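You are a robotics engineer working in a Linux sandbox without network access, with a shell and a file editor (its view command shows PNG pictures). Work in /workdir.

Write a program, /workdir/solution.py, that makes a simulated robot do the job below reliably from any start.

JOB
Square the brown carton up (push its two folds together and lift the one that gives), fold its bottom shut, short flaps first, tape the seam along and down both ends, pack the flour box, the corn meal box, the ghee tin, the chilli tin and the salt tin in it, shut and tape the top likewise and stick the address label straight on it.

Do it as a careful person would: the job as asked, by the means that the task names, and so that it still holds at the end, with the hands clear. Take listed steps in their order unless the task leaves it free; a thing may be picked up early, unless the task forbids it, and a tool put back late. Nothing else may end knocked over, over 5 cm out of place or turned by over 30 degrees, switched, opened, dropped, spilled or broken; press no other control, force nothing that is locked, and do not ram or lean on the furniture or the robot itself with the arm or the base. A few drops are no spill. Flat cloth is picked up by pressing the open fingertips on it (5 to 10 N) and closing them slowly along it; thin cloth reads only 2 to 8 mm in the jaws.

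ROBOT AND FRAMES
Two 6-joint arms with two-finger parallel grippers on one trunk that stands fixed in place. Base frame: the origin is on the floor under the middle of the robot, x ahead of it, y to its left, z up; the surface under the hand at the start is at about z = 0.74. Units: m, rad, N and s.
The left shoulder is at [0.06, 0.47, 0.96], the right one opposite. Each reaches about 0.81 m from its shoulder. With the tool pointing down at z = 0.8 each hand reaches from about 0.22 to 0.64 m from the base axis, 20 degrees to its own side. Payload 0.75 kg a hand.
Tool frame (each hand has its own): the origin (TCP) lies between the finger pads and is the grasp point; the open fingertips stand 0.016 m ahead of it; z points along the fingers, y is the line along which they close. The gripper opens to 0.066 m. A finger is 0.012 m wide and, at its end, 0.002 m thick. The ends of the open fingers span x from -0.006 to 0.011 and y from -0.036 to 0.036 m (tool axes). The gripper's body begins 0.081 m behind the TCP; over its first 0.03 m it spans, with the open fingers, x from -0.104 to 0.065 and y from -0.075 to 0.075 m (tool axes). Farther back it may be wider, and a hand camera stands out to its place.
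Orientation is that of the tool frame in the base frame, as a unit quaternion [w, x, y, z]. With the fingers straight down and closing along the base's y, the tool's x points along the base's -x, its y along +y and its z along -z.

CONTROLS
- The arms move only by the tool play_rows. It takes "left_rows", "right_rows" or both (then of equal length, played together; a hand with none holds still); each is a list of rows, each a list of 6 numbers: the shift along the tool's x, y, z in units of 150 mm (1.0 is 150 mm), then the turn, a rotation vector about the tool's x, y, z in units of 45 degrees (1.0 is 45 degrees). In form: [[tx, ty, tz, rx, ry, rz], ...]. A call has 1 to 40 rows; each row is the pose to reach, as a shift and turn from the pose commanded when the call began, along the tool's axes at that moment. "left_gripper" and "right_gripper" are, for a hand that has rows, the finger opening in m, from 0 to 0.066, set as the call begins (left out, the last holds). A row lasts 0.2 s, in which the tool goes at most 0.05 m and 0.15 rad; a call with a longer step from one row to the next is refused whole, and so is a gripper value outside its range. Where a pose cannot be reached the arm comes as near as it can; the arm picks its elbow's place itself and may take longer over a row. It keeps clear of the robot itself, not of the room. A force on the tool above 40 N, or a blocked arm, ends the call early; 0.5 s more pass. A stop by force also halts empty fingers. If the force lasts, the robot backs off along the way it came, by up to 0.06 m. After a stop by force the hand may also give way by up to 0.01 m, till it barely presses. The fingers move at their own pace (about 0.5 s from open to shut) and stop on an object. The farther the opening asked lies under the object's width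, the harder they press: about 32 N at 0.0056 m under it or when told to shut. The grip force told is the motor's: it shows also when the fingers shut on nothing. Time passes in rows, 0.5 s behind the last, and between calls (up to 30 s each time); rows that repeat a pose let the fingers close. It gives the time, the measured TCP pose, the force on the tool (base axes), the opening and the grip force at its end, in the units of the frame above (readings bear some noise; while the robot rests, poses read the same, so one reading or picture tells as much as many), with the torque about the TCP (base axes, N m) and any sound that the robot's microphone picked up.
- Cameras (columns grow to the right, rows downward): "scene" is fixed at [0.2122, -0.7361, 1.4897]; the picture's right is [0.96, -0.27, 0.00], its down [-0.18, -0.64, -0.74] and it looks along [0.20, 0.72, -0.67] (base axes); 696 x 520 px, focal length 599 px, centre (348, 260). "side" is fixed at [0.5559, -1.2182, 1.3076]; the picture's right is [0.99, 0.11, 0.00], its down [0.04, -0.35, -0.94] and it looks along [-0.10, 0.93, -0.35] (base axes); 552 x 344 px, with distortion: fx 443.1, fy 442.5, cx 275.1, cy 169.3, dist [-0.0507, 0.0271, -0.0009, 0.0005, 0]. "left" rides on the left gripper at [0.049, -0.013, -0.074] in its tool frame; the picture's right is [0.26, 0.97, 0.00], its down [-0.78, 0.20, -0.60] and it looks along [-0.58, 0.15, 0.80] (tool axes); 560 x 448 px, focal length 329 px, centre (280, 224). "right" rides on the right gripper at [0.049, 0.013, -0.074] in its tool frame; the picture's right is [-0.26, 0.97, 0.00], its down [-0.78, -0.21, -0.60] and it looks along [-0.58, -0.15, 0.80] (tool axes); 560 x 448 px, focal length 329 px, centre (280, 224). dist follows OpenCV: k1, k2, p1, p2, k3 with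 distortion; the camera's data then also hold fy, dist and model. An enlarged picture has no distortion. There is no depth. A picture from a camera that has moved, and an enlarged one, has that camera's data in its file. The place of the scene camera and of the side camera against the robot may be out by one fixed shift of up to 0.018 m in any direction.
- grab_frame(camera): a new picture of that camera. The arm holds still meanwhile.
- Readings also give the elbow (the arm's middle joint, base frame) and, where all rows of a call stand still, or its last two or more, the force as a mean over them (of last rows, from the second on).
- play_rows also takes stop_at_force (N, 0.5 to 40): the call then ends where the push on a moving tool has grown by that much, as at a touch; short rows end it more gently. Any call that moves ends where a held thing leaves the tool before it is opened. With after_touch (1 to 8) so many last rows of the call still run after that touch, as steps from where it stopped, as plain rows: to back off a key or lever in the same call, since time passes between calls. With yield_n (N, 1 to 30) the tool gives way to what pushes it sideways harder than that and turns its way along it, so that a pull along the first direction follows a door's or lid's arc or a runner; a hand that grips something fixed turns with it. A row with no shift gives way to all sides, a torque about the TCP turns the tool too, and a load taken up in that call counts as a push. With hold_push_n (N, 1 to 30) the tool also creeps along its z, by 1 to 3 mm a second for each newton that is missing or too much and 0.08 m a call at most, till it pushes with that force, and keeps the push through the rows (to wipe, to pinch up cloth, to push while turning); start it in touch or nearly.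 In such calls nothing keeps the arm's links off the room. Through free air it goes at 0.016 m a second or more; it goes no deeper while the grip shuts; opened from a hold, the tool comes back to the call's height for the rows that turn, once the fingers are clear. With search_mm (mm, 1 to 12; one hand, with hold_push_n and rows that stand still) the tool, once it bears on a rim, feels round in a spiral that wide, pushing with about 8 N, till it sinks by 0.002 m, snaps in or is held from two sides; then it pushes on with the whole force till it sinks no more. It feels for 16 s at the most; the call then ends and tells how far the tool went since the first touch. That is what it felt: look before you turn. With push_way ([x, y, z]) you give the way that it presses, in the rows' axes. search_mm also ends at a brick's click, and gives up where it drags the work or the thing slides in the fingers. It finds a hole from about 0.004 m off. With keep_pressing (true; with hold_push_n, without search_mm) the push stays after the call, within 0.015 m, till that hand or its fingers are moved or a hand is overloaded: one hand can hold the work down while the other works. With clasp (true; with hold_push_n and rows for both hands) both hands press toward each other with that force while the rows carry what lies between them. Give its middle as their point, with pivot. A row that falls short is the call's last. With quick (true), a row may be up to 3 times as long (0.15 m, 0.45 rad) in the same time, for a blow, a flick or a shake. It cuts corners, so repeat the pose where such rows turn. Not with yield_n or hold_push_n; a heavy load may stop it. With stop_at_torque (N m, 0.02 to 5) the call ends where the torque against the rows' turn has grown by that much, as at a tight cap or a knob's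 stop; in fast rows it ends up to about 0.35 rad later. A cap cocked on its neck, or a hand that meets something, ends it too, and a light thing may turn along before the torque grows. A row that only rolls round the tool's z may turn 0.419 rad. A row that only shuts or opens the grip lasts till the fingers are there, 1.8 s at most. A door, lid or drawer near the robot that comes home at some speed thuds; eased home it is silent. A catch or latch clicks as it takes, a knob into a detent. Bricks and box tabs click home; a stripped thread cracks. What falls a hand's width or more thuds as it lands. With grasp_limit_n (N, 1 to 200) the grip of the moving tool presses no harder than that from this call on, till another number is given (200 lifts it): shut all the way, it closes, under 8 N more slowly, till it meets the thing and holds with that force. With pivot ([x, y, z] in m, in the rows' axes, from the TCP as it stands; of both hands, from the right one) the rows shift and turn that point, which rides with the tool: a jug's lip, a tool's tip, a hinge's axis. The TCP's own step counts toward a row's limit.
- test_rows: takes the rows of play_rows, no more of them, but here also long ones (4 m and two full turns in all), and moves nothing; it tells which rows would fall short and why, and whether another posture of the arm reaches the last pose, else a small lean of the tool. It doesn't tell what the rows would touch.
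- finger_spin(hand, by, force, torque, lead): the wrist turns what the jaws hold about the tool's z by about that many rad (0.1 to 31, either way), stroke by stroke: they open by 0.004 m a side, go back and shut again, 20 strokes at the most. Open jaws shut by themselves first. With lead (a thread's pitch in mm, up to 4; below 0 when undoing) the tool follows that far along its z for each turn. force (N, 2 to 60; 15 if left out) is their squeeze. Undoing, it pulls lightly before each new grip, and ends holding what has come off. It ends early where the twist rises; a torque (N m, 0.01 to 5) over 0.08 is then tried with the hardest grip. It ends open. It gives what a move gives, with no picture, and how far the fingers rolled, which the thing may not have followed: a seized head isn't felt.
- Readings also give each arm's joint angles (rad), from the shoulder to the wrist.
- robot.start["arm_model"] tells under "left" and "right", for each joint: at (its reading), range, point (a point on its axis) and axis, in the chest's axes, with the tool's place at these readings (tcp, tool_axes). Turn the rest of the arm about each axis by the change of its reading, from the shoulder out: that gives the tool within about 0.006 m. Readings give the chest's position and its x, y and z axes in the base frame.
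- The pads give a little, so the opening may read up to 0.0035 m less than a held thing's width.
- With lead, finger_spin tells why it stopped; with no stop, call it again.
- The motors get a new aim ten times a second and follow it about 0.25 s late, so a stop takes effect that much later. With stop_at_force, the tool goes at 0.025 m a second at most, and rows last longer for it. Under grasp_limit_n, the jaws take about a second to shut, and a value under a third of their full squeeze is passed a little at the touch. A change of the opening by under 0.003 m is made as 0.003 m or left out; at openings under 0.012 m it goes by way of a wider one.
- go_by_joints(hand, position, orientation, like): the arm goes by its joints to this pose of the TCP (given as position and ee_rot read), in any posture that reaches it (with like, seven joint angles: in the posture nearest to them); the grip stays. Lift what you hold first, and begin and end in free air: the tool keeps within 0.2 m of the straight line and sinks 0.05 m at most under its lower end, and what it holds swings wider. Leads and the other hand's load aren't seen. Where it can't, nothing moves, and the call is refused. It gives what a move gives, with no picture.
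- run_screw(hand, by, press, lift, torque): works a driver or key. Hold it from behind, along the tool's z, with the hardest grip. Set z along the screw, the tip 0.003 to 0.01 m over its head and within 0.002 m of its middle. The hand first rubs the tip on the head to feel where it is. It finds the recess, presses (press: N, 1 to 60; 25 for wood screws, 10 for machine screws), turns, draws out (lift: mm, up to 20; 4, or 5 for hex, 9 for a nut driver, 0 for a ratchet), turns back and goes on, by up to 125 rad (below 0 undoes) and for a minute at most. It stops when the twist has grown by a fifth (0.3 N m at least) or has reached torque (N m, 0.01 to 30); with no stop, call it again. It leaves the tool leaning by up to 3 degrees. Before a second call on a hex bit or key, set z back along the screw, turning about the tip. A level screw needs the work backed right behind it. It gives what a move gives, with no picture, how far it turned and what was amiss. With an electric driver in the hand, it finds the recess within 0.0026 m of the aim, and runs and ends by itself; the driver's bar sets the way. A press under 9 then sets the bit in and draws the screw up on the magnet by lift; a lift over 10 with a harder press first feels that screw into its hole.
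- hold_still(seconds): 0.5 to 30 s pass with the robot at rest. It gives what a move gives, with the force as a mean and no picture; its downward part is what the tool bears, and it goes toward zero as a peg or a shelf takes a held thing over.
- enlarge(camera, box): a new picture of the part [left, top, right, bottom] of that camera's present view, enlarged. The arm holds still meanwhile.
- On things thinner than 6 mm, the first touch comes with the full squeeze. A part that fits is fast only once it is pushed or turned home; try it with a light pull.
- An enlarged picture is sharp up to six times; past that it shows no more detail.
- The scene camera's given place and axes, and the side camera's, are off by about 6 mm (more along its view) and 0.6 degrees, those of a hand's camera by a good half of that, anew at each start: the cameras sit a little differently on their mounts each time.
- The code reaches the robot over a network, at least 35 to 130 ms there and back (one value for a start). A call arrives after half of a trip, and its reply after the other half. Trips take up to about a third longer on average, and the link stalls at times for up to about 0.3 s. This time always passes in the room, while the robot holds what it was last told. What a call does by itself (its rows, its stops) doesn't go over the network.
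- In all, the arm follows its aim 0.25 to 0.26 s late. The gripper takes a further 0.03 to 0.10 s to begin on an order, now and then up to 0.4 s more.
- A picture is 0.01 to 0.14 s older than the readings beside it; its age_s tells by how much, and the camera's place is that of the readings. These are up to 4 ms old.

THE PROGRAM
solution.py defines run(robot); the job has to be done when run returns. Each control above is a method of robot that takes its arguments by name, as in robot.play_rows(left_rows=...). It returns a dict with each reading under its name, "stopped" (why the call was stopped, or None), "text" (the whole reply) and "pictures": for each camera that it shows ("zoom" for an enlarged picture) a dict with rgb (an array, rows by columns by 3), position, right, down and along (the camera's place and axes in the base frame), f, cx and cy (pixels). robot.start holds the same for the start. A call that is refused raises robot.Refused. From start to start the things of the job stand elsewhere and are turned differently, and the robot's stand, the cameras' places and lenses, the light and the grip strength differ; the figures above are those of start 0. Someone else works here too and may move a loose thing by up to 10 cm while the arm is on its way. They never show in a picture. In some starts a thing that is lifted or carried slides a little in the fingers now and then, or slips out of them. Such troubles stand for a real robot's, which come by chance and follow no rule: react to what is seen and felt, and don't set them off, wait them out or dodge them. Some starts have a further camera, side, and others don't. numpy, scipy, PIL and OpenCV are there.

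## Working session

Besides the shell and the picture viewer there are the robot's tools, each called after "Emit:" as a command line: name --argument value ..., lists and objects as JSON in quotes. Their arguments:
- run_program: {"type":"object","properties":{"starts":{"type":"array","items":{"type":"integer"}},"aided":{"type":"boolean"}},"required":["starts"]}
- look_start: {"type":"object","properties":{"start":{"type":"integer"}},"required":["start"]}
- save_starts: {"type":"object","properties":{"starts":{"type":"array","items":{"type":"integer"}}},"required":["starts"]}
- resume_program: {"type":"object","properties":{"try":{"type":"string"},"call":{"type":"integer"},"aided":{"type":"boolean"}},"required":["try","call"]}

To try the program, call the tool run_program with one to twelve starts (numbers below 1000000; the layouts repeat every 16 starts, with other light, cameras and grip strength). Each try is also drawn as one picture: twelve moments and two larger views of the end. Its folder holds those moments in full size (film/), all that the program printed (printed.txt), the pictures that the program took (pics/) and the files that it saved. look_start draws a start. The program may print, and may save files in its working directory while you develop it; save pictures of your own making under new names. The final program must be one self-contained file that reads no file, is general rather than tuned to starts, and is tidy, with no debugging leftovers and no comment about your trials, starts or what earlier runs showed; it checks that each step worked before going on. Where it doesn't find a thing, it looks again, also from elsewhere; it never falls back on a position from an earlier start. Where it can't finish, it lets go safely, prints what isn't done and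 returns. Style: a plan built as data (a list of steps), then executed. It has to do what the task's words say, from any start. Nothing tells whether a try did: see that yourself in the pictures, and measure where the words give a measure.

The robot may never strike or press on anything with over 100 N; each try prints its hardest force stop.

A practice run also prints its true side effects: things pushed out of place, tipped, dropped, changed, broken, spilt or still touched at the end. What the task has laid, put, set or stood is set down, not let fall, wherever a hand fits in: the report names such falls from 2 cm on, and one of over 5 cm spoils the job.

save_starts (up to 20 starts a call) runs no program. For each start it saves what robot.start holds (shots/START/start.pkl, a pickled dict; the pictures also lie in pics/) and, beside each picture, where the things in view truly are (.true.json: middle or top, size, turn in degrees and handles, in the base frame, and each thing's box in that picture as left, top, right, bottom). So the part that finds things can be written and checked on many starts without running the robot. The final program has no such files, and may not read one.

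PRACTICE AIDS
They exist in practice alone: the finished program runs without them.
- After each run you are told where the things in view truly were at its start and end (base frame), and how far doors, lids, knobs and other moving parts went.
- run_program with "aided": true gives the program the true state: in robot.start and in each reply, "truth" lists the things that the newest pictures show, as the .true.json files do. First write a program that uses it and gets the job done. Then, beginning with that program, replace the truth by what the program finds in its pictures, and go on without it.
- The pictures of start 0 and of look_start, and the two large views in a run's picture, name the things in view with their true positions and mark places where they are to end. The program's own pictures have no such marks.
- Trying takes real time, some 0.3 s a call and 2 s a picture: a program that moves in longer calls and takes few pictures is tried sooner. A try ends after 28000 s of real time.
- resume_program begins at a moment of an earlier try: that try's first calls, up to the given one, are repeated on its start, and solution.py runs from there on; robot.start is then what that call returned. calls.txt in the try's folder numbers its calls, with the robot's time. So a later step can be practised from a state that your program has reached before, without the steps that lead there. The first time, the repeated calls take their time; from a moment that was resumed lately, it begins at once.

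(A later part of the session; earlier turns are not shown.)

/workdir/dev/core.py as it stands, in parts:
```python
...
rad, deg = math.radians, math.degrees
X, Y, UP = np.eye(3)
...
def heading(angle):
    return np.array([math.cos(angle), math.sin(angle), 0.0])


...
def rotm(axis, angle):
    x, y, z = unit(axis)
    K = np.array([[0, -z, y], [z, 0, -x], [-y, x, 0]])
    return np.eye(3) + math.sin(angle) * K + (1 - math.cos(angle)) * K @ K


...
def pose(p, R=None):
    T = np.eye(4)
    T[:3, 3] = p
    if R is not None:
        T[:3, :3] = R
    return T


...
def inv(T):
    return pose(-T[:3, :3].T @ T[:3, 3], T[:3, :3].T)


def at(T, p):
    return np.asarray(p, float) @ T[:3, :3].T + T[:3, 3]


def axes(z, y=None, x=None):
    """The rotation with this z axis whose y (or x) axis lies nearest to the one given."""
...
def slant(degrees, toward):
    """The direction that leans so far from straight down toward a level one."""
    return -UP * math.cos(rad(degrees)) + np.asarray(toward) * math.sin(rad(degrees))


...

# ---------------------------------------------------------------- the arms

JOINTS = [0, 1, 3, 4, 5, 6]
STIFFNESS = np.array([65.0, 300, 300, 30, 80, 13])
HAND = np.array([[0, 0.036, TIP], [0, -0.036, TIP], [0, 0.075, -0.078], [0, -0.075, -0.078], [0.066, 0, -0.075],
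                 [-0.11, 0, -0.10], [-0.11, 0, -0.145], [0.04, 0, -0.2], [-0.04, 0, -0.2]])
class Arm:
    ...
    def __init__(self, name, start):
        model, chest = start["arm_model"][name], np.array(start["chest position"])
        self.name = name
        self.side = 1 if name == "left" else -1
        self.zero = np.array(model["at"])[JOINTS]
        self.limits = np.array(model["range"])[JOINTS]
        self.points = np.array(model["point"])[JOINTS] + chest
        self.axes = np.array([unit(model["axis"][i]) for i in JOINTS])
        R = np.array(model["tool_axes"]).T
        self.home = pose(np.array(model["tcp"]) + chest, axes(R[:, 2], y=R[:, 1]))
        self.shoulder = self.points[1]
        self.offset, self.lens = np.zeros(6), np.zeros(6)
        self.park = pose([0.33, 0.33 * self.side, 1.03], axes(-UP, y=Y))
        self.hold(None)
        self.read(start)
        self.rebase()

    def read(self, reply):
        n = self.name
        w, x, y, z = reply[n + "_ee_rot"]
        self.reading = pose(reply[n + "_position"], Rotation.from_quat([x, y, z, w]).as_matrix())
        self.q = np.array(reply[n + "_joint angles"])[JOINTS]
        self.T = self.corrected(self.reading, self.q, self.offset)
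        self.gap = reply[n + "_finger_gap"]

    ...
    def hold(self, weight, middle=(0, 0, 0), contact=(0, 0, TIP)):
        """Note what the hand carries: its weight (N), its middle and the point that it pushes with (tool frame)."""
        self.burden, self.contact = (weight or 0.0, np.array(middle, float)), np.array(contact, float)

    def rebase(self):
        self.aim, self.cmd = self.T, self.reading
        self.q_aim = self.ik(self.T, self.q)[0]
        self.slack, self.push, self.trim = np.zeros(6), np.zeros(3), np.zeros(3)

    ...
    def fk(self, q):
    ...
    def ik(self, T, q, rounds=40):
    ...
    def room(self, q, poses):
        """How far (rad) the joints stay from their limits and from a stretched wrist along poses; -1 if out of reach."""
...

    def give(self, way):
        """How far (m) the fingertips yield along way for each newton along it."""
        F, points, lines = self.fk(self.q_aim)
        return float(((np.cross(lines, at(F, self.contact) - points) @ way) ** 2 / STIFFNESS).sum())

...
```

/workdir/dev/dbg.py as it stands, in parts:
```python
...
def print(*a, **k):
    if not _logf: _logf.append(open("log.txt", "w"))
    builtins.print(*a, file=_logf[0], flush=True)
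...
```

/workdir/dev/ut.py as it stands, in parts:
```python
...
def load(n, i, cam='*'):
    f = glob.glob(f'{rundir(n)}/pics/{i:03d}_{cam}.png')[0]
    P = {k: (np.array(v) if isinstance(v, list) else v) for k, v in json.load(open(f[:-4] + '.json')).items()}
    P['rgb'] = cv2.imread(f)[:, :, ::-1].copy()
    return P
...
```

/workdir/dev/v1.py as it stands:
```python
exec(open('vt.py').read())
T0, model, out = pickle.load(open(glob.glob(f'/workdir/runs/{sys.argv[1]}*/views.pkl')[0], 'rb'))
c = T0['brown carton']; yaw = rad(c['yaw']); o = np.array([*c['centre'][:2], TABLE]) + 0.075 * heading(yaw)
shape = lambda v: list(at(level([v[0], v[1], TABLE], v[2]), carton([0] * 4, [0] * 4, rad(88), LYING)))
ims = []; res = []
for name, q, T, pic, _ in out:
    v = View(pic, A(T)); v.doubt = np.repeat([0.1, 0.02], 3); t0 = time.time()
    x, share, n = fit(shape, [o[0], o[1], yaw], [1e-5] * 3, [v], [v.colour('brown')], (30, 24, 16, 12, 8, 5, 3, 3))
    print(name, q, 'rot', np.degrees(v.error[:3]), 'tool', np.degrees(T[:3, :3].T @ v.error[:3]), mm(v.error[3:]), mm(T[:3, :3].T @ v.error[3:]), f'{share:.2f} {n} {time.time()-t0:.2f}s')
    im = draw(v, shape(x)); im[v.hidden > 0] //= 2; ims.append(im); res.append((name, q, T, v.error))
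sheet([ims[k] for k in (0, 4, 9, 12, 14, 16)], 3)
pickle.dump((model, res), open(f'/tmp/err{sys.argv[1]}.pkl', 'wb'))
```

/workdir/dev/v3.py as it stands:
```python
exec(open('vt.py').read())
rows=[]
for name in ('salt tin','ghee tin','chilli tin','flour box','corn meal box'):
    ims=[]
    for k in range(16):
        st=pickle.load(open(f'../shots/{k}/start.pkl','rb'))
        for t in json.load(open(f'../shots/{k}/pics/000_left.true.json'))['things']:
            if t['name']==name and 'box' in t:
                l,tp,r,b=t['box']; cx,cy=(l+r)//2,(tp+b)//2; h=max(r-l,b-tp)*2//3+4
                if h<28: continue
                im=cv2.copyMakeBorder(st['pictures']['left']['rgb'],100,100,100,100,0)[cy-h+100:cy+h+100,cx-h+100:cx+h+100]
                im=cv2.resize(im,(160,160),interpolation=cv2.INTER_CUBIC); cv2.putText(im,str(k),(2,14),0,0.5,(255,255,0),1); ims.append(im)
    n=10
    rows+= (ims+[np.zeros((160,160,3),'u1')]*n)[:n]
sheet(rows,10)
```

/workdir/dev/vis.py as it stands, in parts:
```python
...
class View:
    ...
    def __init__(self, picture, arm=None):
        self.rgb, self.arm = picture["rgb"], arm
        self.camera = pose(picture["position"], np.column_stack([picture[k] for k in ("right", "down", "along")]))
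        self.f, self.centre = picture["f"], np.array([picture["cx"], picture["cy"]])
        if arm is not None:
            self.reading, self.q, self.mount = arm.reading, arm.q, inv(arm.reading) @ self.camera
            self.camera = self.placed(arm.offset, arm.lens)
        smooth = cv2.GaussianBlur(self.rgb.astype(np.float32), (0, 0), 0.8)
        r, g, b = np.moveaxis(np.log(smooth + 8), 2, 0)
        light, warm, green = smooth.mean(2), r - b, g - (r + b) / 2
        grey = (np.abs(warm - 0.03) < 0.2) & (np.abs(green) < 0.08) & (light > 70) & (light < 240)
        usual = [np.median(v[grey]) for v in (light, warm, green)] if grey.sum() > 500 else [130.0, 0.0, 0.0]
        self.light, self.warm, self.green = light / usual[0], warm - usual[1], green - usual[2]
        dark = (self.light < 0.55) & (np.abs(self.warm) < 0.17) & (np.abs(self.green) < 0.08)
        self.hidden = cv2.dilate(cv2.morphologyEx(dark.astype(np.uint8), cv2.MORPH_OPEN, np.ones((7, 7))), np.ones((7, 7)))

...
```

```bash
cd /workdir/dev/old && for f in e31.py e34.py s3.py; do echo "#### $f"; cat $f; done; cd ..; cat vt.py ut.py topv.py off.py; ls /workdir/runs | tail -15
```

```text
#### e31.py
RESUME = 67
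def main(b):
    L, R = b.L, b.R; top = 0.105
    b.took(b.robot.hold_still(seconds=0.5))
    B = box_frame(b, rad(150)); lead = B[:3, 0]
    H = true_grip(b); hold_gun(R, H)
    press = lambda z, s=0.035: B @ tip([s, 0, top + z], axes(slant(20, -X), x=X))
    def go(pts, push, tag, bias=0, **k):
        b.move({R: [swung(gun_at(B, s, top + z, phi), at(B, [s, 0, 0]), UP, rad(bias)) @ H for s, z, phi in pts]}, pushes={R: push}, step=k.pop("step", 0.008), **k)
        G = inv(B) @ R.T @ inv(H); r = at(G, ROLLER) - top * UP
        t = truth(b).get("red tape gun"); x = ""
        if t:
            c, h = at(inv(B), t["centre"]), at(inv(B), t["handles"][0]); d = unit(c - h)
            x = f"phi {deg(math.atan2(-d[0], -d[2])) - 10.1:.0f} side {deg(math.asin(d[1])):.1f} tilt {t['tilt']} yaw {t['yaw']}"
        print(tag, pts[-1], mm(r), "gap", round(R.gap * 1000, 1), x, b.last["stopped"] or "")
    look = lambda s, z: snap(b, "scene", at(B, [s, 0, top + z]), 0.07)
    p = -4
    go([(-0.15, -0.02, p), (-0.14, -0.055, p)], 0 * UP, "beside", step=0.02); b.settle(R)
    go([(-0.1216, -0.055, p)], 2 * lead, f"wall")
    go([(-0.1216, -0.055, p)], 7 * lead, f"wall", rest=2)
    for z in (-0.04, -0.025, -0.01): go([(-0.1216, z, p)], 7 * lead + 1 * UP, "up")
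    go([(-0.122, -0.002, 2)], 5 * lead + 2 * UP, "edge")
    go([(-0.125, 0.01, 8), (-0.118, 0.022, 15)], 1 * lead + 3 * UP, "edge")
    go([(-0.105, 0.022, 16), (-0.095, 0.016, 16)], 1 * lead - 3 * UP, "top")
    go([(-0.045, 0.016, 12)], -7 * UP, "top"); look(-0.11, -0.04)
    b.move({L: press(0.01)}, rest=1)
    b.move({L: [press(0.03, 0.06), press(0.07, 0.12), shifted(press(0.08, 0.12), -0.16 * B[:3, 1])]})
    side = lambda z, s=0.0: B @ tip([s, -0.05, top + z], axes(slant(48, Y), x=-Y))
    b.ready(L, [shifted(side(0.05), -0.04 * B[:3, 1]), side(0)])
    b.move({L: side(0.025)}, grips={L: 0.05})
    b.move({L: side(0.004)}, pushes={L: -14 * UP}, step=0.01); state(b, "side")
    go([(0.0, 0.016, 16), (0.06, 0.016, 24), (0.10, 0.016, 32)], -7 * UP, "top")
    pn = 60; k = 6
    go([(0.115, 0.014, 42), (0.128, 0.010, pn - 6)], -3.5 * UP, "edge", k / 2)
    go([(0.126, -0.004, pn)], -1 * UP - 2 * lead, "edge", k)
    go([(0.120, -0.004, pn)], -1 * UP - 5.5 * lead, "edge", k)
    for z in (-0.02, -0.035, -0.05): go([(0.120, z, pn)], -1 * UP - 5.5 * lead, "wall", k)
    for phi in (52, 46, 38, 30):
        go([(0.120, z, phi)], -1 * UP - 5 * lead, "cut", k)
        if "snap" in str(b.last.get("heard")): break
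    go([(0.14, z, phi)], 0 * UP, "off")
    b.move({R: [shifted(R.aim, 0.13 * B[:3, 1] + 0.02 * UP), shifted(R.aim, 0.2 * B[:3, 1] + 0.15 * UP)]}, step=0.02); state(b, "away")
    b.move({L: side(0.01)}); b.move({L: [side(0.05), shifted(side(0.08), 0.1 * Y)]})
    T = look_pose("left", at(B, [0.26, -0.05, 0.26]), at(B, [0.08, 0, 0.08]), -UP)
    b.ready(b.L, [T]); snap(b, "left")
#### e34.py
RESUME = 71
def true_gun(b, G):
    """true gun pose, G being a guess"""
    t = truth(b).get("red tape gun")
    if not t: return None
    c, h = np.array(t["centre"]), np.array(t["handles"][0]); d = unit(c - h)
    ct = math.cos(rad(t["tilt"]))
    best = min((abs(z[2] - ct) + 0.02 * np.linalg.norm(z - G[:3, 2]), tuple(z)) for z in (rotm(d, a) @ unit(G[:3, 2] - d * (d @ G[:3, 2])) for a in np.radians(np.arange(-20, 20, 0.25))))
    z = np.array(best[1]); x = rotm(z, -math.atan2(0.0167, 0.0937)) @ d
    return pose(c, axes(z, x=x))
def main(b):
    L, R = b.L, b.R; top = 0.105
    b.took(b.robot.hold_still(seconds=0.5))
    B = box_frame(b, rad(150)); lead = B[:3, 0]
    H = tip([-0.038, -0.016, -0.026], rotm(UP, rad(2.2)) @ axes(slant(46.4, X), y=-Y))
    def go(pts, push, tag, bias=0, y=0, **k):
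        b.move({R: [shifted(swung(gun_at(B, s, top + z, phi), at(B, [s, 0, 0]), UP, rad(bias)), y * B[:3, 1]) @ H for s, z, phi in pts]}, pushes={R: push}, step=k.pop("step", 0.008), **k)
        G = inv(B) @ R.T @ inv(H); r = at(G, ROLLER) - top * UP
        T = true_gun(b, R.T @ inv(H)); x = ""
        if T is not None:
            T = inv(B) @ T; x = f"true {mm(at(T, ROLLER) - top * UP)} axis {np.round(T[:3, 2], 2)} phi {deg(math.atan2(-T[0, 0], -T[2, 0])):.0f}"
        print(tag, pts[-1], mm(r), "gap", round(R.gap * 1000, 1), x, b.last["stopped"] or "")
    side = lambda z, s=0.0: B @ tip([s, -0.05, top + z], axes(slant(48, Y), x=-Y))
    look = lambda: snap(b, "side", at(B, [0.12, 0, top - 0.03]), 0.06)
    pn = 58; k = 13
    go([(0.115, 0.014, 42), (0.128, 0.010, pn - 6)], -3.5 * UP, "edge", k * 0.6, -0.008)
    go([(0.128, -0.004, pn)], -1 * UP - 2 * lead, "edge", k, -0.010)
    go([(0.122, 0.0, pn)], -1 * UP - 7 * lead, "edge", k, -0.013)
    for z in (-0.012, -0.024, -0.036, -0.045): go([(0.122, z, pn)], -1 * UP - 7 * lead, "wall", k, -0.013)
    go([(0.14, -0.04, pn)], 0 * UP, "off", k)
    b.move({R: [shifted(R.aim, 0.13 * B[:3, 1] + 0.02 * UP), shifted(R.aim, 0.2 * B[:3, 1] + 0.15 * UP)]}, step=0.02); state(b, "away")
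    b.move({L: side(0.01)}); b.move({L: [side(0.05), shifted(side(0.08), 0.1 * Y)]})
    T = look_pose("left", at(B, [0.26, -0.05, 0.26]), at(B, [0.08, 0, 0.08]), -UP)
    b.ready(b.L, [T]); snap(b, "left")
#### s3.py
def frames(b, tag):
    T = truth(b); c = T.get("brown carton"); i = T.get("brown carton inside")
    print(tag, c and (mm(c["centre"]), c["yaw"], c["tilt"]), i and (mm(i["top"]), i["yaw"]), "L", mm(b.L.lag), "R", mm(b.R.lag), "gap", b.L.gap, b.R.gap)
def state(b, tag=""):
    T = truth(b); out = []
    for n, t in T.items():
        if n == "brown carton": out.append(f"C{mm(t['centre'])} y{t['yaw']:.0f} t{t['tilt']}")
        elif "top flap" in n: out.append(n.split()[2][0].upper() + f"t={t['now']:.0f}")
    print("   ", tag, " ".join(sorted(out)))
def splay(b, B, rim, upto):
    def flap(arm, a, r, t, off=0.004):
        s = -arm.side; a = rad(a)
        d = math.cos(a) * UP + s * math.sin(a) * Y; n = math.sin(a) * UP - s * math.cos(a) * Y
        return B @ tip(rim * UP + s * 0.075 * Y + r * d + off * n, axes(slant(t, -s * Y), x=s * Y))
    t = 38
    off = lambda a: 0.004 + max(0, 0.017 * math.tan(rad(t - a)))
    for arm in b.arms: b.ready(arm, [shifted(flap(arm, 0, 0.06, t, 0.03), 0.06 * UP)] + [flap(arm, a, 0.06, t) for a in (0, 45, 90)])
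    b.move({arm: flap(arm, 0, 0.06, t, 0.028) for arm in b.arms}, grips={b.L: 0.05, b.R: 0.05})
    f = {arm: 0.0 for arm in b.arms}
    for a, more in ((0, 1), (8, 3), (16, 1), (25, 0), (35, 0), (48, 0), (62, 0), (76, 0), (90, 0), (105, 0)):
        if a > upto: break
        n = {arm: B[:3, :3] @ (-arm.side * math.cos(rad(max(a, t))) * Y - math.sin(rad(max(a, t))) * UP) for arm in b.arms}
        b.move({arm: flap(arm, a, 0.06, t, off(a)) for arm in b.arms}, pushes={arm: (f[arm] + more) * n[arm] for arm in b.arms}, step=0.012)
        for arm in b.arms: f[arm] = np.clip(f[arm] + more + 0.8 * (arm.lag @ n[arm]) / arm.give(n[arm]), 0, 14)
        print(f"{a} f={f[b.L]:.1f} {f[b.R]:.1f}", mm(b.L.lag), mm(b.R.lag)); state(b)
    both(b, at(B, rim * UP), 0.2)
    b.move({arm: [flap(arm, 60, 0.06, t), flap(arm, 30, 0.06, t, 0.02), shifted(flap(arm, 20, 0.06, t, 0.02), 0.08 * UP)] for arm in b.arms}, step=0.02); state(b, "off")
def follow(b, stages, pose_of, normal_of, most=14):
    f = {arm: 0.0 for arm in b.arms}
    for a, more in stages:
        n = {arm: normal_of(arm, a) for arm in b.arms}
        b.move({arm: pose_of(arm, a) for arm in b.arms}, pushes={arm: (f[arm] + more) * n[arm] for arm in b.arms}, step=0.012)
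        if b.last["stopped"]: break
        for arm in b.arms: f[arm] = np.clip(f[arm] + more + 0.8 * (arm.lag @ n[arm]) / arm.give(n[arm]), 0, most)
        print(f"{a} f={f[b.L]:.1f} {f[b.R]:.1f}", mm(b.L.lag), mm(b.R.lag), end=""); state(b)
def short_top(b, B, rim, upto):
    def flap(arm, a, off=0.005):
        s = arm.side; r = np.interp(a, [0, 90], [0.062, 0.045]); t = rad(a)
        d = math.cos(t) * UP - s * math.sin(t) * X; n = math.sin(t) * UP + s * math.cos(t) * X
        z = slant(np.interp(a, [0, 120], [30, 15]), -X) if s > 0 else unit(slant(20, -Y) + 0.1 * X)
        return B @ tip(rim * UP + s * 0.105 * X + r * d + off * n - 0.01 * Y, axes(z, x=Y if s < 0 else -Y))
    normal = lambda arm, a: B[:3, :3] @ (-arm.side * math.cos(rad(a)) * X - math.sin(rad(a)) * UP)
    for arm in b.arms: b.ready(arm, [shifted(flap(arm, 0, 0.03), 0.06 * UP)] + [flap(arm, a) for a in (0, 45, 90, 125)])
    b.move({arm: flap(arm, 0, 0.025) for arm in b.arms}, grips={b.L: 0, b.R: 0})
    follow(b, [(a, m) for a, m in ((0, 1), (8, 3), (16, 1), (25, 0), (35, 0), (48, 0), (62, 0), (76, 0), (90, 0), (102, 0), (114, 0), (125, 0)) if a <= upto], flap, normal)
    both(b, at(B, rim * UP), 0.2)
    b.move({arm: [flap(arm, 80), flap(arm, 50, 0.015), shifted(flap(arm, 40, 0.02), 0.08 * UP)] for arm in b.arms}, step=0.02); state(b, "off")
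def long_top(b, B, rim):
    def flap(arm, a, off=0.005):
        s = -arm.side; t = rad(a); r = np.interp(a, [30, 90], [0.062, 0.05])
        lean = np.interp(a, [-12, 20, 70], [0, 20, 28])
        if a > 0:
            p = rim * UP + s * 0.075 * Y + r * (math.cos(t) * UP - s * math.sin(t) * Y) + off * (math.sin(t) * UP + s * math.cos(t) * Y)
        else:
            p = (rim + 0.077 * math.cos(t) - 0.016) * UP + s * (0.075 - 0.077 * math.sin(t) + off + 0.003) * Y
        return B @ tip(p - s * 0.032 * X, axes(slant(lean, -s * Y), x=s * Y))
    normal = lambda arm, a: B[:3, :3] @ (arm.side * math.cos(rad(max(a, 0))) * Y - math.sin(rad(max(a, 0))) * UP)
    for arm in b.arms: b.ready(arm, [shifted(flap(arm, -50, 0.025), 0.06 * UP)] + [flap(arm, a) for a in (-50, 0, 45, 90)])
    b.move({arm: flap(arm, -50, 0.025) for arm in b.arms}, grips={b.L: 0.066, b.R: 0.066})
    follow(b, ((-50, 0), (-36, 1), (-22, 1), (-8, 1), (4, 0), (16, 0), (28, 0), (40, 0), (52, 0), (64, 0), (77, 0), (90, 0), (90, 0)), flap, normal)
    both(b, at(B, rim * UP), 0.18)
    b.move({arm: [flap(arm, 60), flap(arm, 30, 0.02), shifted(flap(arm, 20, 0.035), 0.05 * UP)] for arm in b.arms}, step=0.02); state(b, "off")
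def true_box(b):
    T = truth(b); g = lambda n: T.get("brown carton" + n)
    if g(""): yaw = rad(g("")["yaw"])
    else:
        a = next(g(n)["axis"] for n in (" back top flap", " front top flap", " back bottom flap", " front bottom flap") if g(n)); yaw = math.atan2(a[1], a[0])
    for p, q in ((" left wall", " right wall"), ("", " back wall")):
        if g(p) and g(q):
            c = (np.array(g(p)["centre"]) + g(q)["centre"]) / 2; c[2] = TABLE
            return c, yaw
    for p, q in ((" left top flap", " right top flap"), (" front top flap", " back top flap"), (" left bottom flap", " right bottom flap"), (" front bottom flap", " back bottom flap")):
        if g(p) and g(q):
            c = (np.array(g(p)["pivot"]) + g(q)["pivot"]) / 2; c[2] = TABLE
            return c, yaw
    t = g(" inside"); return np.array([t["top"][0], t["top"][1], TABLE]), yaw
import pickle, glob, json, sys, time
exec(open('/workdir/dev/core.py').read()); exec(open('/workdir/dev/vis.py').read())
np.set_printoptions(precision=1, suppress=True, linewidth=200)
def mm(v): return np.round(np.asarray(v) * 1000).astype(int).tolist()
class A:
    def __init__(s, T, gap=0.066, name=None): s.T = T; s.tips = at(T, [0, 0, TIP]); s.gap = gap; s.name = name
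def draw(view, solids, col=(0, 255, 0), im=None, k=1):
    im = cv2.resize(view.rgb, None, fx=k, fy=k, interpolation=cv2.INTER_CUBIC) if im is None else im
    u = view.pixels(np.concatenate(solids)); i, j, t, n = view.outline(solids, None, 3)
    for p in u[i] * (1 - t) + u[j] * t: cv2.circle(im, tuple(np.round(((p + 0.5) * k - 0.5) * 4).astype(int).tolist()), 2, col, -1, cv2.LINE_AA, 2)
    return im
def sheet(ims, cols, s=1.0, f='/tmp/m.png'):
    ims = [cv2.resize(i, None, fx=s, fy=s, interpolation=cv2.INTER_AREA) for i in ims]
    H, W = max(i.shape[0] for i in ims), max(i.shape[1] for i in ims)
    M = np.zeros((H * ((len(ims) + cols - 1) // cols), W * min(cols, len(ims)), 3), np.uint8)
    for k, im in enumerate(ims): M[k // cols * H:k // cols * H + im.shape[0], k % cols * W:k % cols * W + im.shape[1]] = im if im.ndim == 3 else im[..., None]
    cv2.imwrite(f, M[:, :, ::-1])
import json, glob, cv2, numpy as np, pickle, os
def rundir(n):
    runs = sorted(glob.glob('/workdir/runs/*'))
    return runs[n] if n < 0 else glob.glob(f'/workdir/runs/{n:03d}_*')[0]
def load(n, i, cam='*'):
    f = glob.glob(f'{rundir(n)}/pics/{i:03d}_{cam}.png')[0]
    P = {k: (np.array(v) if isinstance(v, list) else v) for k, v in json.load(open(f[:-4] + '.json')).items()}
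    P['rgb'] = cv2.imread(f)[:, :, ::-1].copy()
    return P
def back(P, uv, z):
    d = P['along'] + (uv[0] - P['cx']) / P['f'] * P['right'] + (uv[1] - P['cy']) / P['f'] * P['down']
    return P['position'] + d * (z - P['position'][2]) / d[2]
def ortho(P, o, ex, ey, w, h, res):
    u, v = np.meshgrid(np.arange(-w / 2, w / 2, res), np.arange(h / 2, -h / 2, -res))
    d = np.asarray(o) + u[..., None] * np.asarray(ex) + v[..., None] * np.asarray(ey) - P['position']
    z = d @ P['along']
    return cv2.remap(P['rgb'], (P['cx'] + P['f'] * (d @ P['right']) / z).astype('f4'), (P['cy'] + P['f'] * (d @ P['down']) / z).astype('f4'), cv2.INTER_CUBIC)
def grid(im, w, h, res, step=0.01):
    im = im.copy(); o = im.copy()
    for k in range(-int(w / 2 / step), int(w / 2 / step) + 1):
        x = int((k * step + w / 2) / res); cv2.line(o, (x, 0), (x, im.shape[0]), (0, 255, 255) if k % 5 else (255, 255, 0), 1)
        if k % 5 == 0: cv2.putText(im, f'{k*step*1000:.0f}', (x + 2, 12), 0, 0.4, (255, 255, 255), 1)
    for k in range(-int(h / 2 / step), int(h / 2 / step) + 1):
        y = int((h / 2 - k * step) / res); cv2.line(o, (0, y), (im.shape[1], y), (0, 255, 255) if k % 5 else (255, 255, 0), 1)
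        if k % 5 == 0: cv2.putText(im, f'{k*step*1000:.0f}', (2, y - 2), 0, 0.4, (255, 255, 255), 1)
    return cv2.addWeighted(im, 0.75, o, 0.25, 0)
def save(im, f='/tmp/m.png'):
    cv2.imwrite(f, im[:, :, ::-1] if im.ndim == 3 else im)
from ut import *
import math
ims=[]
for i in range(16):
    s=pickle.load(open(f'../shots/{i}/start.pkl','rb'))
    P={k:(np.array(v) if isinstance(v,list) else v) for k,v in s['pictures']['scene'].items()}
    res=0.003; o=np.array([0.5,0.1,0.74])
    im=ortho(P,o,[0,-1,0],[1,0,0],1.5,0.85,res)
    px=lambda p:(int((0.75-(p[1]-o[1]))/res),int((0.425-(p[0]-o[0]))/res))
    for x in np.arange(0.1,0.91,0.1): cv2.line(im,px((x,0.85)),px((x,-0.65)),(255,255,0) if abs(x-.4)<.01 else (90,90,90),1)
    for y in np.arange(-0.6,0.81,0.2): cv2.line(im,px((0.1,y)),px((0.92,y)),(255,255,0) if abs(y)<.01 else (90,90,90),1)
    T={}
    for f in glob.glob(f'../shots/{i}/pics/*.true.json'):
        for t in json.load(open(f))['things']: T[t['name']]=t
    for n,t in T.items():
        if 'size' in t and 'centre' in t:
            c=np.array(t['centre'][:2]); a=math.radians(t['yaw']); ex=np.array([math.cos(a),math.sin(a)]); ey=np.array([-ex[1],ex[0]]); w,h=t['size'][:2]
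            if n=='brown carton': c=c+0.075*ex; w,h=0.36,0.255
            if 'tin' in n: cv2.circle(im,px(c),int(w/2/res),(0,255,0),1)
            else: cv2.polylines(im,[np.array([px(c+sx*w/2*ex+sy*h/2*ey) for sx,sy in((1,1),(1,-1),(-1,-1),(-1,1))])],True,(0,255,0),1)
    cv2.putText(im,str(i),(5,20),0,0.7,(255,255,0),2); ims.append(im)
save(np.vstack([np.hstack(ims[r*4:r*4+4]) for r in range(4)]))
import pickle
exec(open('/workdir/dev/core.py').read())
np.set_printoptions(precision=2, suppress=True, linewidth=200)
st=pickle.load(open('/workdir/shots/8/start.pkl','rb'))
L,R=Arm('left',st),Arm('right',st)
def allik(a,T):
    out=[]
    for q3 in (-2.5,-1.2,0,1.2,2.5):
        for q4 in (-1,1):
            for q5 in (-2,0,2):
                q0=a.q.copy(); q0[2:]=1.3,q3,q4,q5
                q,e=a.ik(T,q0,80)
                if e<1e-3 and not any(np.abs(q-o).max()<0.05 for o in out): out.append(q)
    return out
076_start8
077_start8
078_start8
079_start8
080_start8
081_start8
082_start8
083_start8
084_start8
085_start2
085_start3
085_start8
086_start2
086_start3
087_start3
```

View /workdir/start0/pics/000_scene.png

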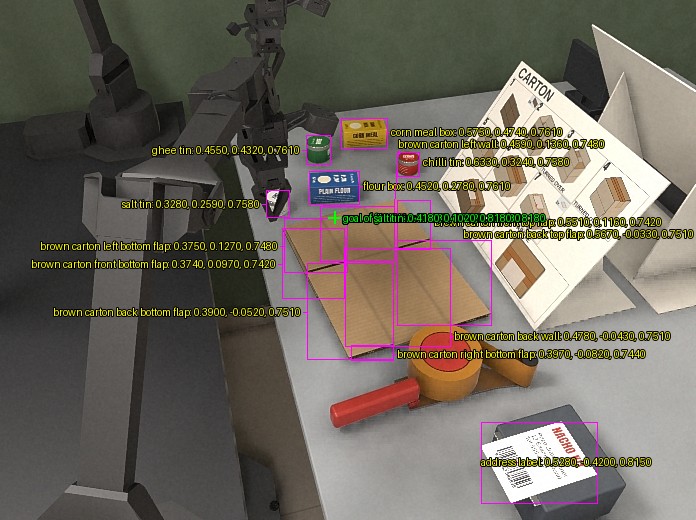

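```bash
cd /workdir/dev && python3 topv.py && python3 - <<'E'
import glob, json, numpy as np
for i in range(16):
    T={}
    for f in glob.glob(f'/workdir/shots/{i}/pics/*.true.json'):
        for t in json.load(open(f))['things']: T[t['name']]=t
    s=f'{i:2d} '
    for n,k in (('brown carton','C'),('red tape gun','G'),('address label','L'),('flour box','fl'),('corn meal box','cm'),('ghee tin','gh'),('chilli tin','ch'),('salt tin','sa')):
        t=T.get(n)
        s+=f" {k}({t['centre'][0]*1000:.0f},{t['centre'][1]*1000:.0f}"+(f",{t['yaw']:.0f})" if 'tin' not in n else ')') if t else f' {k}?'
    print(s, 'side' if glob.glob(f'/workdir/shots/{i}/pics/*side.png') else '')
E
```

```text
 0  C(462,106,-84) G? L(528,-420,-88) fl(452,278,-101) cm(575,474,-98) gh(455,432) ch(633,324) sa(328,259) side
 1  C? G? L(534,-435,-112) fl(620,308,-93) cm(731,370,6) gh(624,458) ch(559,208) sa(461,404) side
 2  C(370,205,-90) G(384,-151,10) L(475,-310,-90) fl(495,374,74) cm(442,542,-91) gh(342,431) ch(230,383) sa(267,513) side
 3  C(369,206,-80) G(424,-199,0) L(431,-408,-61) fl(594,340,102) cm(336,544,82) gh(608,475) ch(525,426) sa(286,375) side
 4  C(470,155,-90) G? L(575,-360,-90) fl(654,399,-104) cm(580,515,138) gh(398,312) ch(397,517) sa(622,294) side
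 5  C(470,105,-90) G? L(575,-410,-90) fl(597,292,114) cm(585,402,-109) gh(396,262) ch(403,452) sa(329,366) side
 6  C(460,141,-104) G? L(644,-371,-96) fl(626,404,-100) cm(265,304,-10) gh(525,344) ch(314,462) sa(403,332) side
 7  C(419,132,-109) G? L(422,-469,-67) fl(393,371,1) cm(541,351,-175) gh(291,327) ch(242,409) sa(341,530) side
 8  C(438,176,-90) G? L(438,-370,-64) fl(456,448,-35) cm(575,519,24) gh(298,356) ch(446,635) sa(280,470) side
 9  C(423,102,-94) G? L(620,-430,-112) fl(608,311,-37) cm(540,492,10) gh(369,281) ch(481,382) sa? side
10  C(387,111,-110) G? L(539,-428,-80) fl(315,455,-58) cm(451,340,-175) gh(340,303) ch(228,221) sa(568,326) side
11  C(469,183,-81) G? L(637,-327,-85) fl(587,405,154) cm(614,587,156) gh(444,489) ch(460,574) sa(392,374) side
12  C(478,88,-170) G(515,-269,-1) L(428,-421,-100) fl(501,315,-61) cm(394,485,35) gh(350,370) ch(609,354) sa(268,235) side
13  C(486,102,-93) G? L(602,-427,-113) fl(455,362,-10) cm(603,507,-128) gh(462,255) ch(333,277) sa(327,361) side
14  C(520,205,-90) G(534,-151,10) L(625,-310,-90) fl(652,369,-37) cm(653,546,9) gh(374,515) ch(564,565) sa(346,404) side
15  C(384,122,-64) G? L(491,-431,-87) fl(608,331,-108) cm(592,470,-7) gh(478,466) ch(363,296) sa(333,382) side
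```

View /tmp/m.png

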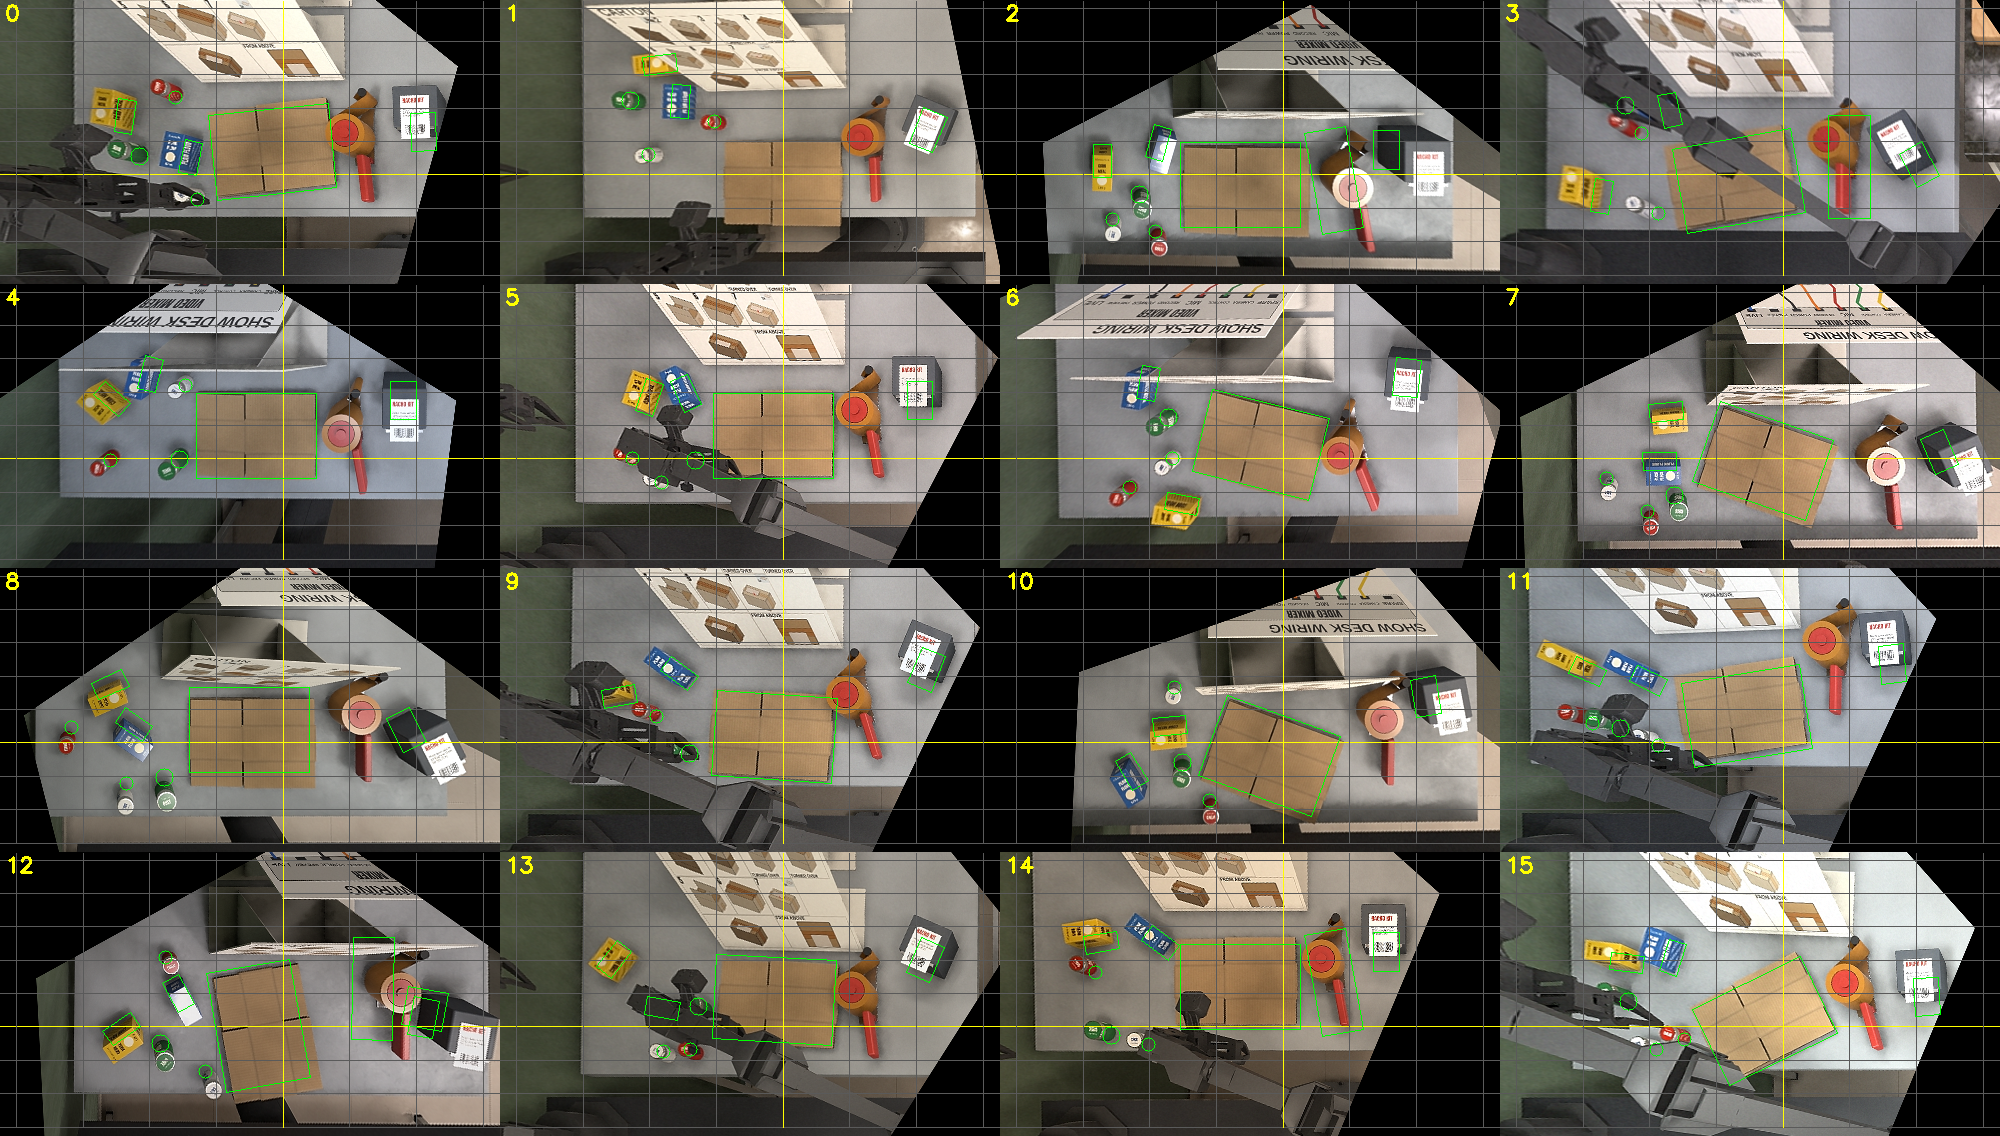

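```bash
cd /workdir/dev && mv v1.py v2.py v3.py v4.py tab.py old/ && python3 - <<'E'
import re
s=open('core.py').read()
s=s.replace('''        self.hold(None)
        self.read(start)
        self.rebase()
''','''        self.hold(None)
        self.read(start)
        self.rebase()
        self.mount = inv(self.reading) @ camera_pose(start["pictures"][name])
''')
s=s.replace('''

# ---------------------------------------------------------------- the arms
''','''

def camera_pose(picture):
    return pose(picture["position"], np.column_stack([picture[k] for k in ("right", "down", "along")]))


# ---------------------------------------------------------------- the arms
''')
s=s.replace('''    def give(self, way):''','''    def gaze(self, eye, target, down=-UP):
        """The tool pose that puts the hand's camera at eye, with target in its picture above the fingers."""
        return pose(eye, axes(np.asarray(target) - eye, y=down) @ rotm(X, -0.2)) @ inv(self.mount)

    def give(self, way):''')
open('core.py','w').write(s)
s=open('vis.py').read()
s=s.replace('''pose(picture["position"], np.column_stack([picture[k] for k in ("right", "down", "along")]))''','camera_pose(picture)')
open('vis.py','w').write(s)
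E
cat > c1.py <<'E'
exec(open('off.py').read())
import itertools
D = np.r_[[0.012, 0.012, 0.015, 0.03, 0.03, 0.05], [0.006] * 3, [0.002] * 3]
def jac(a, q):
    F,P,A=a.fk(q); C=F@a.mount
    J=np.zeros((6,12))
    J[:3,:6]=A.T; J[3:,:6]=np.cross(A, c-P).T   # motion of the carton centre as seen
    J[:3,6:9]=F[:3,:3]; J[3:,6:9]=np.cross(F[:3,:3].T, c-F[:3,3]).T; J[3:,9:]=F[:3,:3]
    return J
W=np.diag(1/np.array([0.005,0.005,0.003,0.001,0.001,0.002]))
cs=[np.array(v) for v in ((0.33,0.02,0.74),(0.52,0.13,0.74),(0.46,0.02,0.74),(0.37,0.13,0.74))]
for a in (L,R):
    cand=[]
    for x,y,z,r in itertools.product((0.24,0.33,0.42),(-0.05,0.08,0.2,0.32),(1.08,1.15),(-120,-80,-40,0,40,80,120)):
        eye=np.array([x,0.05+a.side*(y-0.03),z]); qs=[]
        for c in cs:
            T=a.gaze(eye,c,-heading(rad(r)))
            H=at(T,HAND)
            if H[:,2].min()<0.93 or H[:,0].min()<0.15 or H[:,0].max()>0.53 or np.linalg.norm(c-eye)>0.5 : break
            q,m=a.ik(T,[0.8,0.3,1.3,0,1.3,0.5],30)
            if m>3e-4 or a.room(q,[T])<0.25 or not 0.65<q[2]<2.5 or q[4]<0: break
            qs.append(q)
        else:
            c=np.array([0.44,0.07,0.74]); T=a.gaze(eye,c,-heading(rad(r))); q=a.ik(T,qs[0])[0]
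            cand.append(((x,y,z,r),q,W@jac(a,q)))
    work=[a.ik(pose([x,y*a.side,0.83],axes(slant(t,heading(h)),x=-X)),[0.8,0.3,1.3,0,1.3,0.5])[0] for x,y,t,h in ((0.4,0.1,0,0),(0.4,0.1,40,-1.57*a.side),(0.5,0.4,20,0),(0.3,0.05,30,3),(0.45,0.0,40,0))]
    G=[]
    for q in work:
        F,P,A=a.fk(q); G.append(np.c_[np.vstack([0.1*A.T,np.cross(A,F[:3,3]-P).T]),np.zeros((6,9))])
    G=np.vstack(G)
    Jc=W@np.array([[0,0,0],[0,0,0],[0,0,1],[1,0,0],[0,1,0],[0,0,0.]])
    def cost(S):
        I=np.diag(1/np.r_[D,0.003,0.003,0.01]**2)
        for k in S: J=np.c_[cand[k][2],Jc]; I=I+J.T@J
        return math.sqrt(np.trace(G@np.linalg.inv(I)@G.T)/len(work))
    S=[]
    for n in range(7): S.append(min(range(len(cand)),key=lambda k:cost(S+[k])+(k in S)))
    for _ in range(2):
        for i in range(7): S[i]=min(range(len(cand)),key=lambda k:cost(S[:i]+[k]+S[i+1:])+(k in S[:i]+S[i+1:]))
    print(a.name,len(cand),cost(S))
    for k in sorted(S,key=lambda k:cand[k][1][5]): print(cand[k][0],cand[k][1])
E
time python3 c1.py
```

```text
left 48 0.002703652687766087
(0.33, 0.2, 1.08, 0) [ 0.99 -0.2   2.22 -0.85  0.55 -1.64]
(0.42, 0.32, 1.08, 120) [ 0.32  0.26  1.4   0.35  1.58 -0.98]
(0.24, 0.08, 1.08, 80) [ 1.32  0.43  1.3  -0.65  1.65 -0.53]
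(0.33, 0.32, 1.08, -80) [-0.02 -0.19  2.39  1.34  1.13  0.59]
(0.42, 0.32, 1.08, -80) [-0.01  0.09  2.06  1.23  1.23  0.92]
(0.24, -0.05, 1.08, -120) [ 1.21  0.39  1.23 -0.26  1.28  2.05]
(0.33, -0.05, 1.08, -80) [ 1.1   0.45  1.19 -0.28  1.19  2.61]
right 19 0.002694545956729945
(0.33, 0.2, 1.08, 0) [ 1.13  0.06  1.92 -0.89  0.6  -1.46]
(0.33, 0.2, 1.08, -120) [ 0.92  0.41  1.16  0.02  1.44 -0.39]
(0.33, 0.2, 1.08, 80) [0.74 0.02 2.07 1.31 0.43 1.04]
(0.42, 0.2, 1.08, 80) [0.58 0.24 1.75 1.11 0.75 1.38]
(0.42, 0.2, 1.15, 80) [0.58 0.17 1.58 0.81 0.91 1.72]
(0.24, 0.08, 1.08, 120) [1.12 0.2  1.63 0.   0.68 1.8 ]
(0.42, 0.08, 1.15, 80) [0.81 0.49 0.98 0.34 1.15 2.23]
real	0m2.046s
user	0m2.091s
sys	0m0.064s
```

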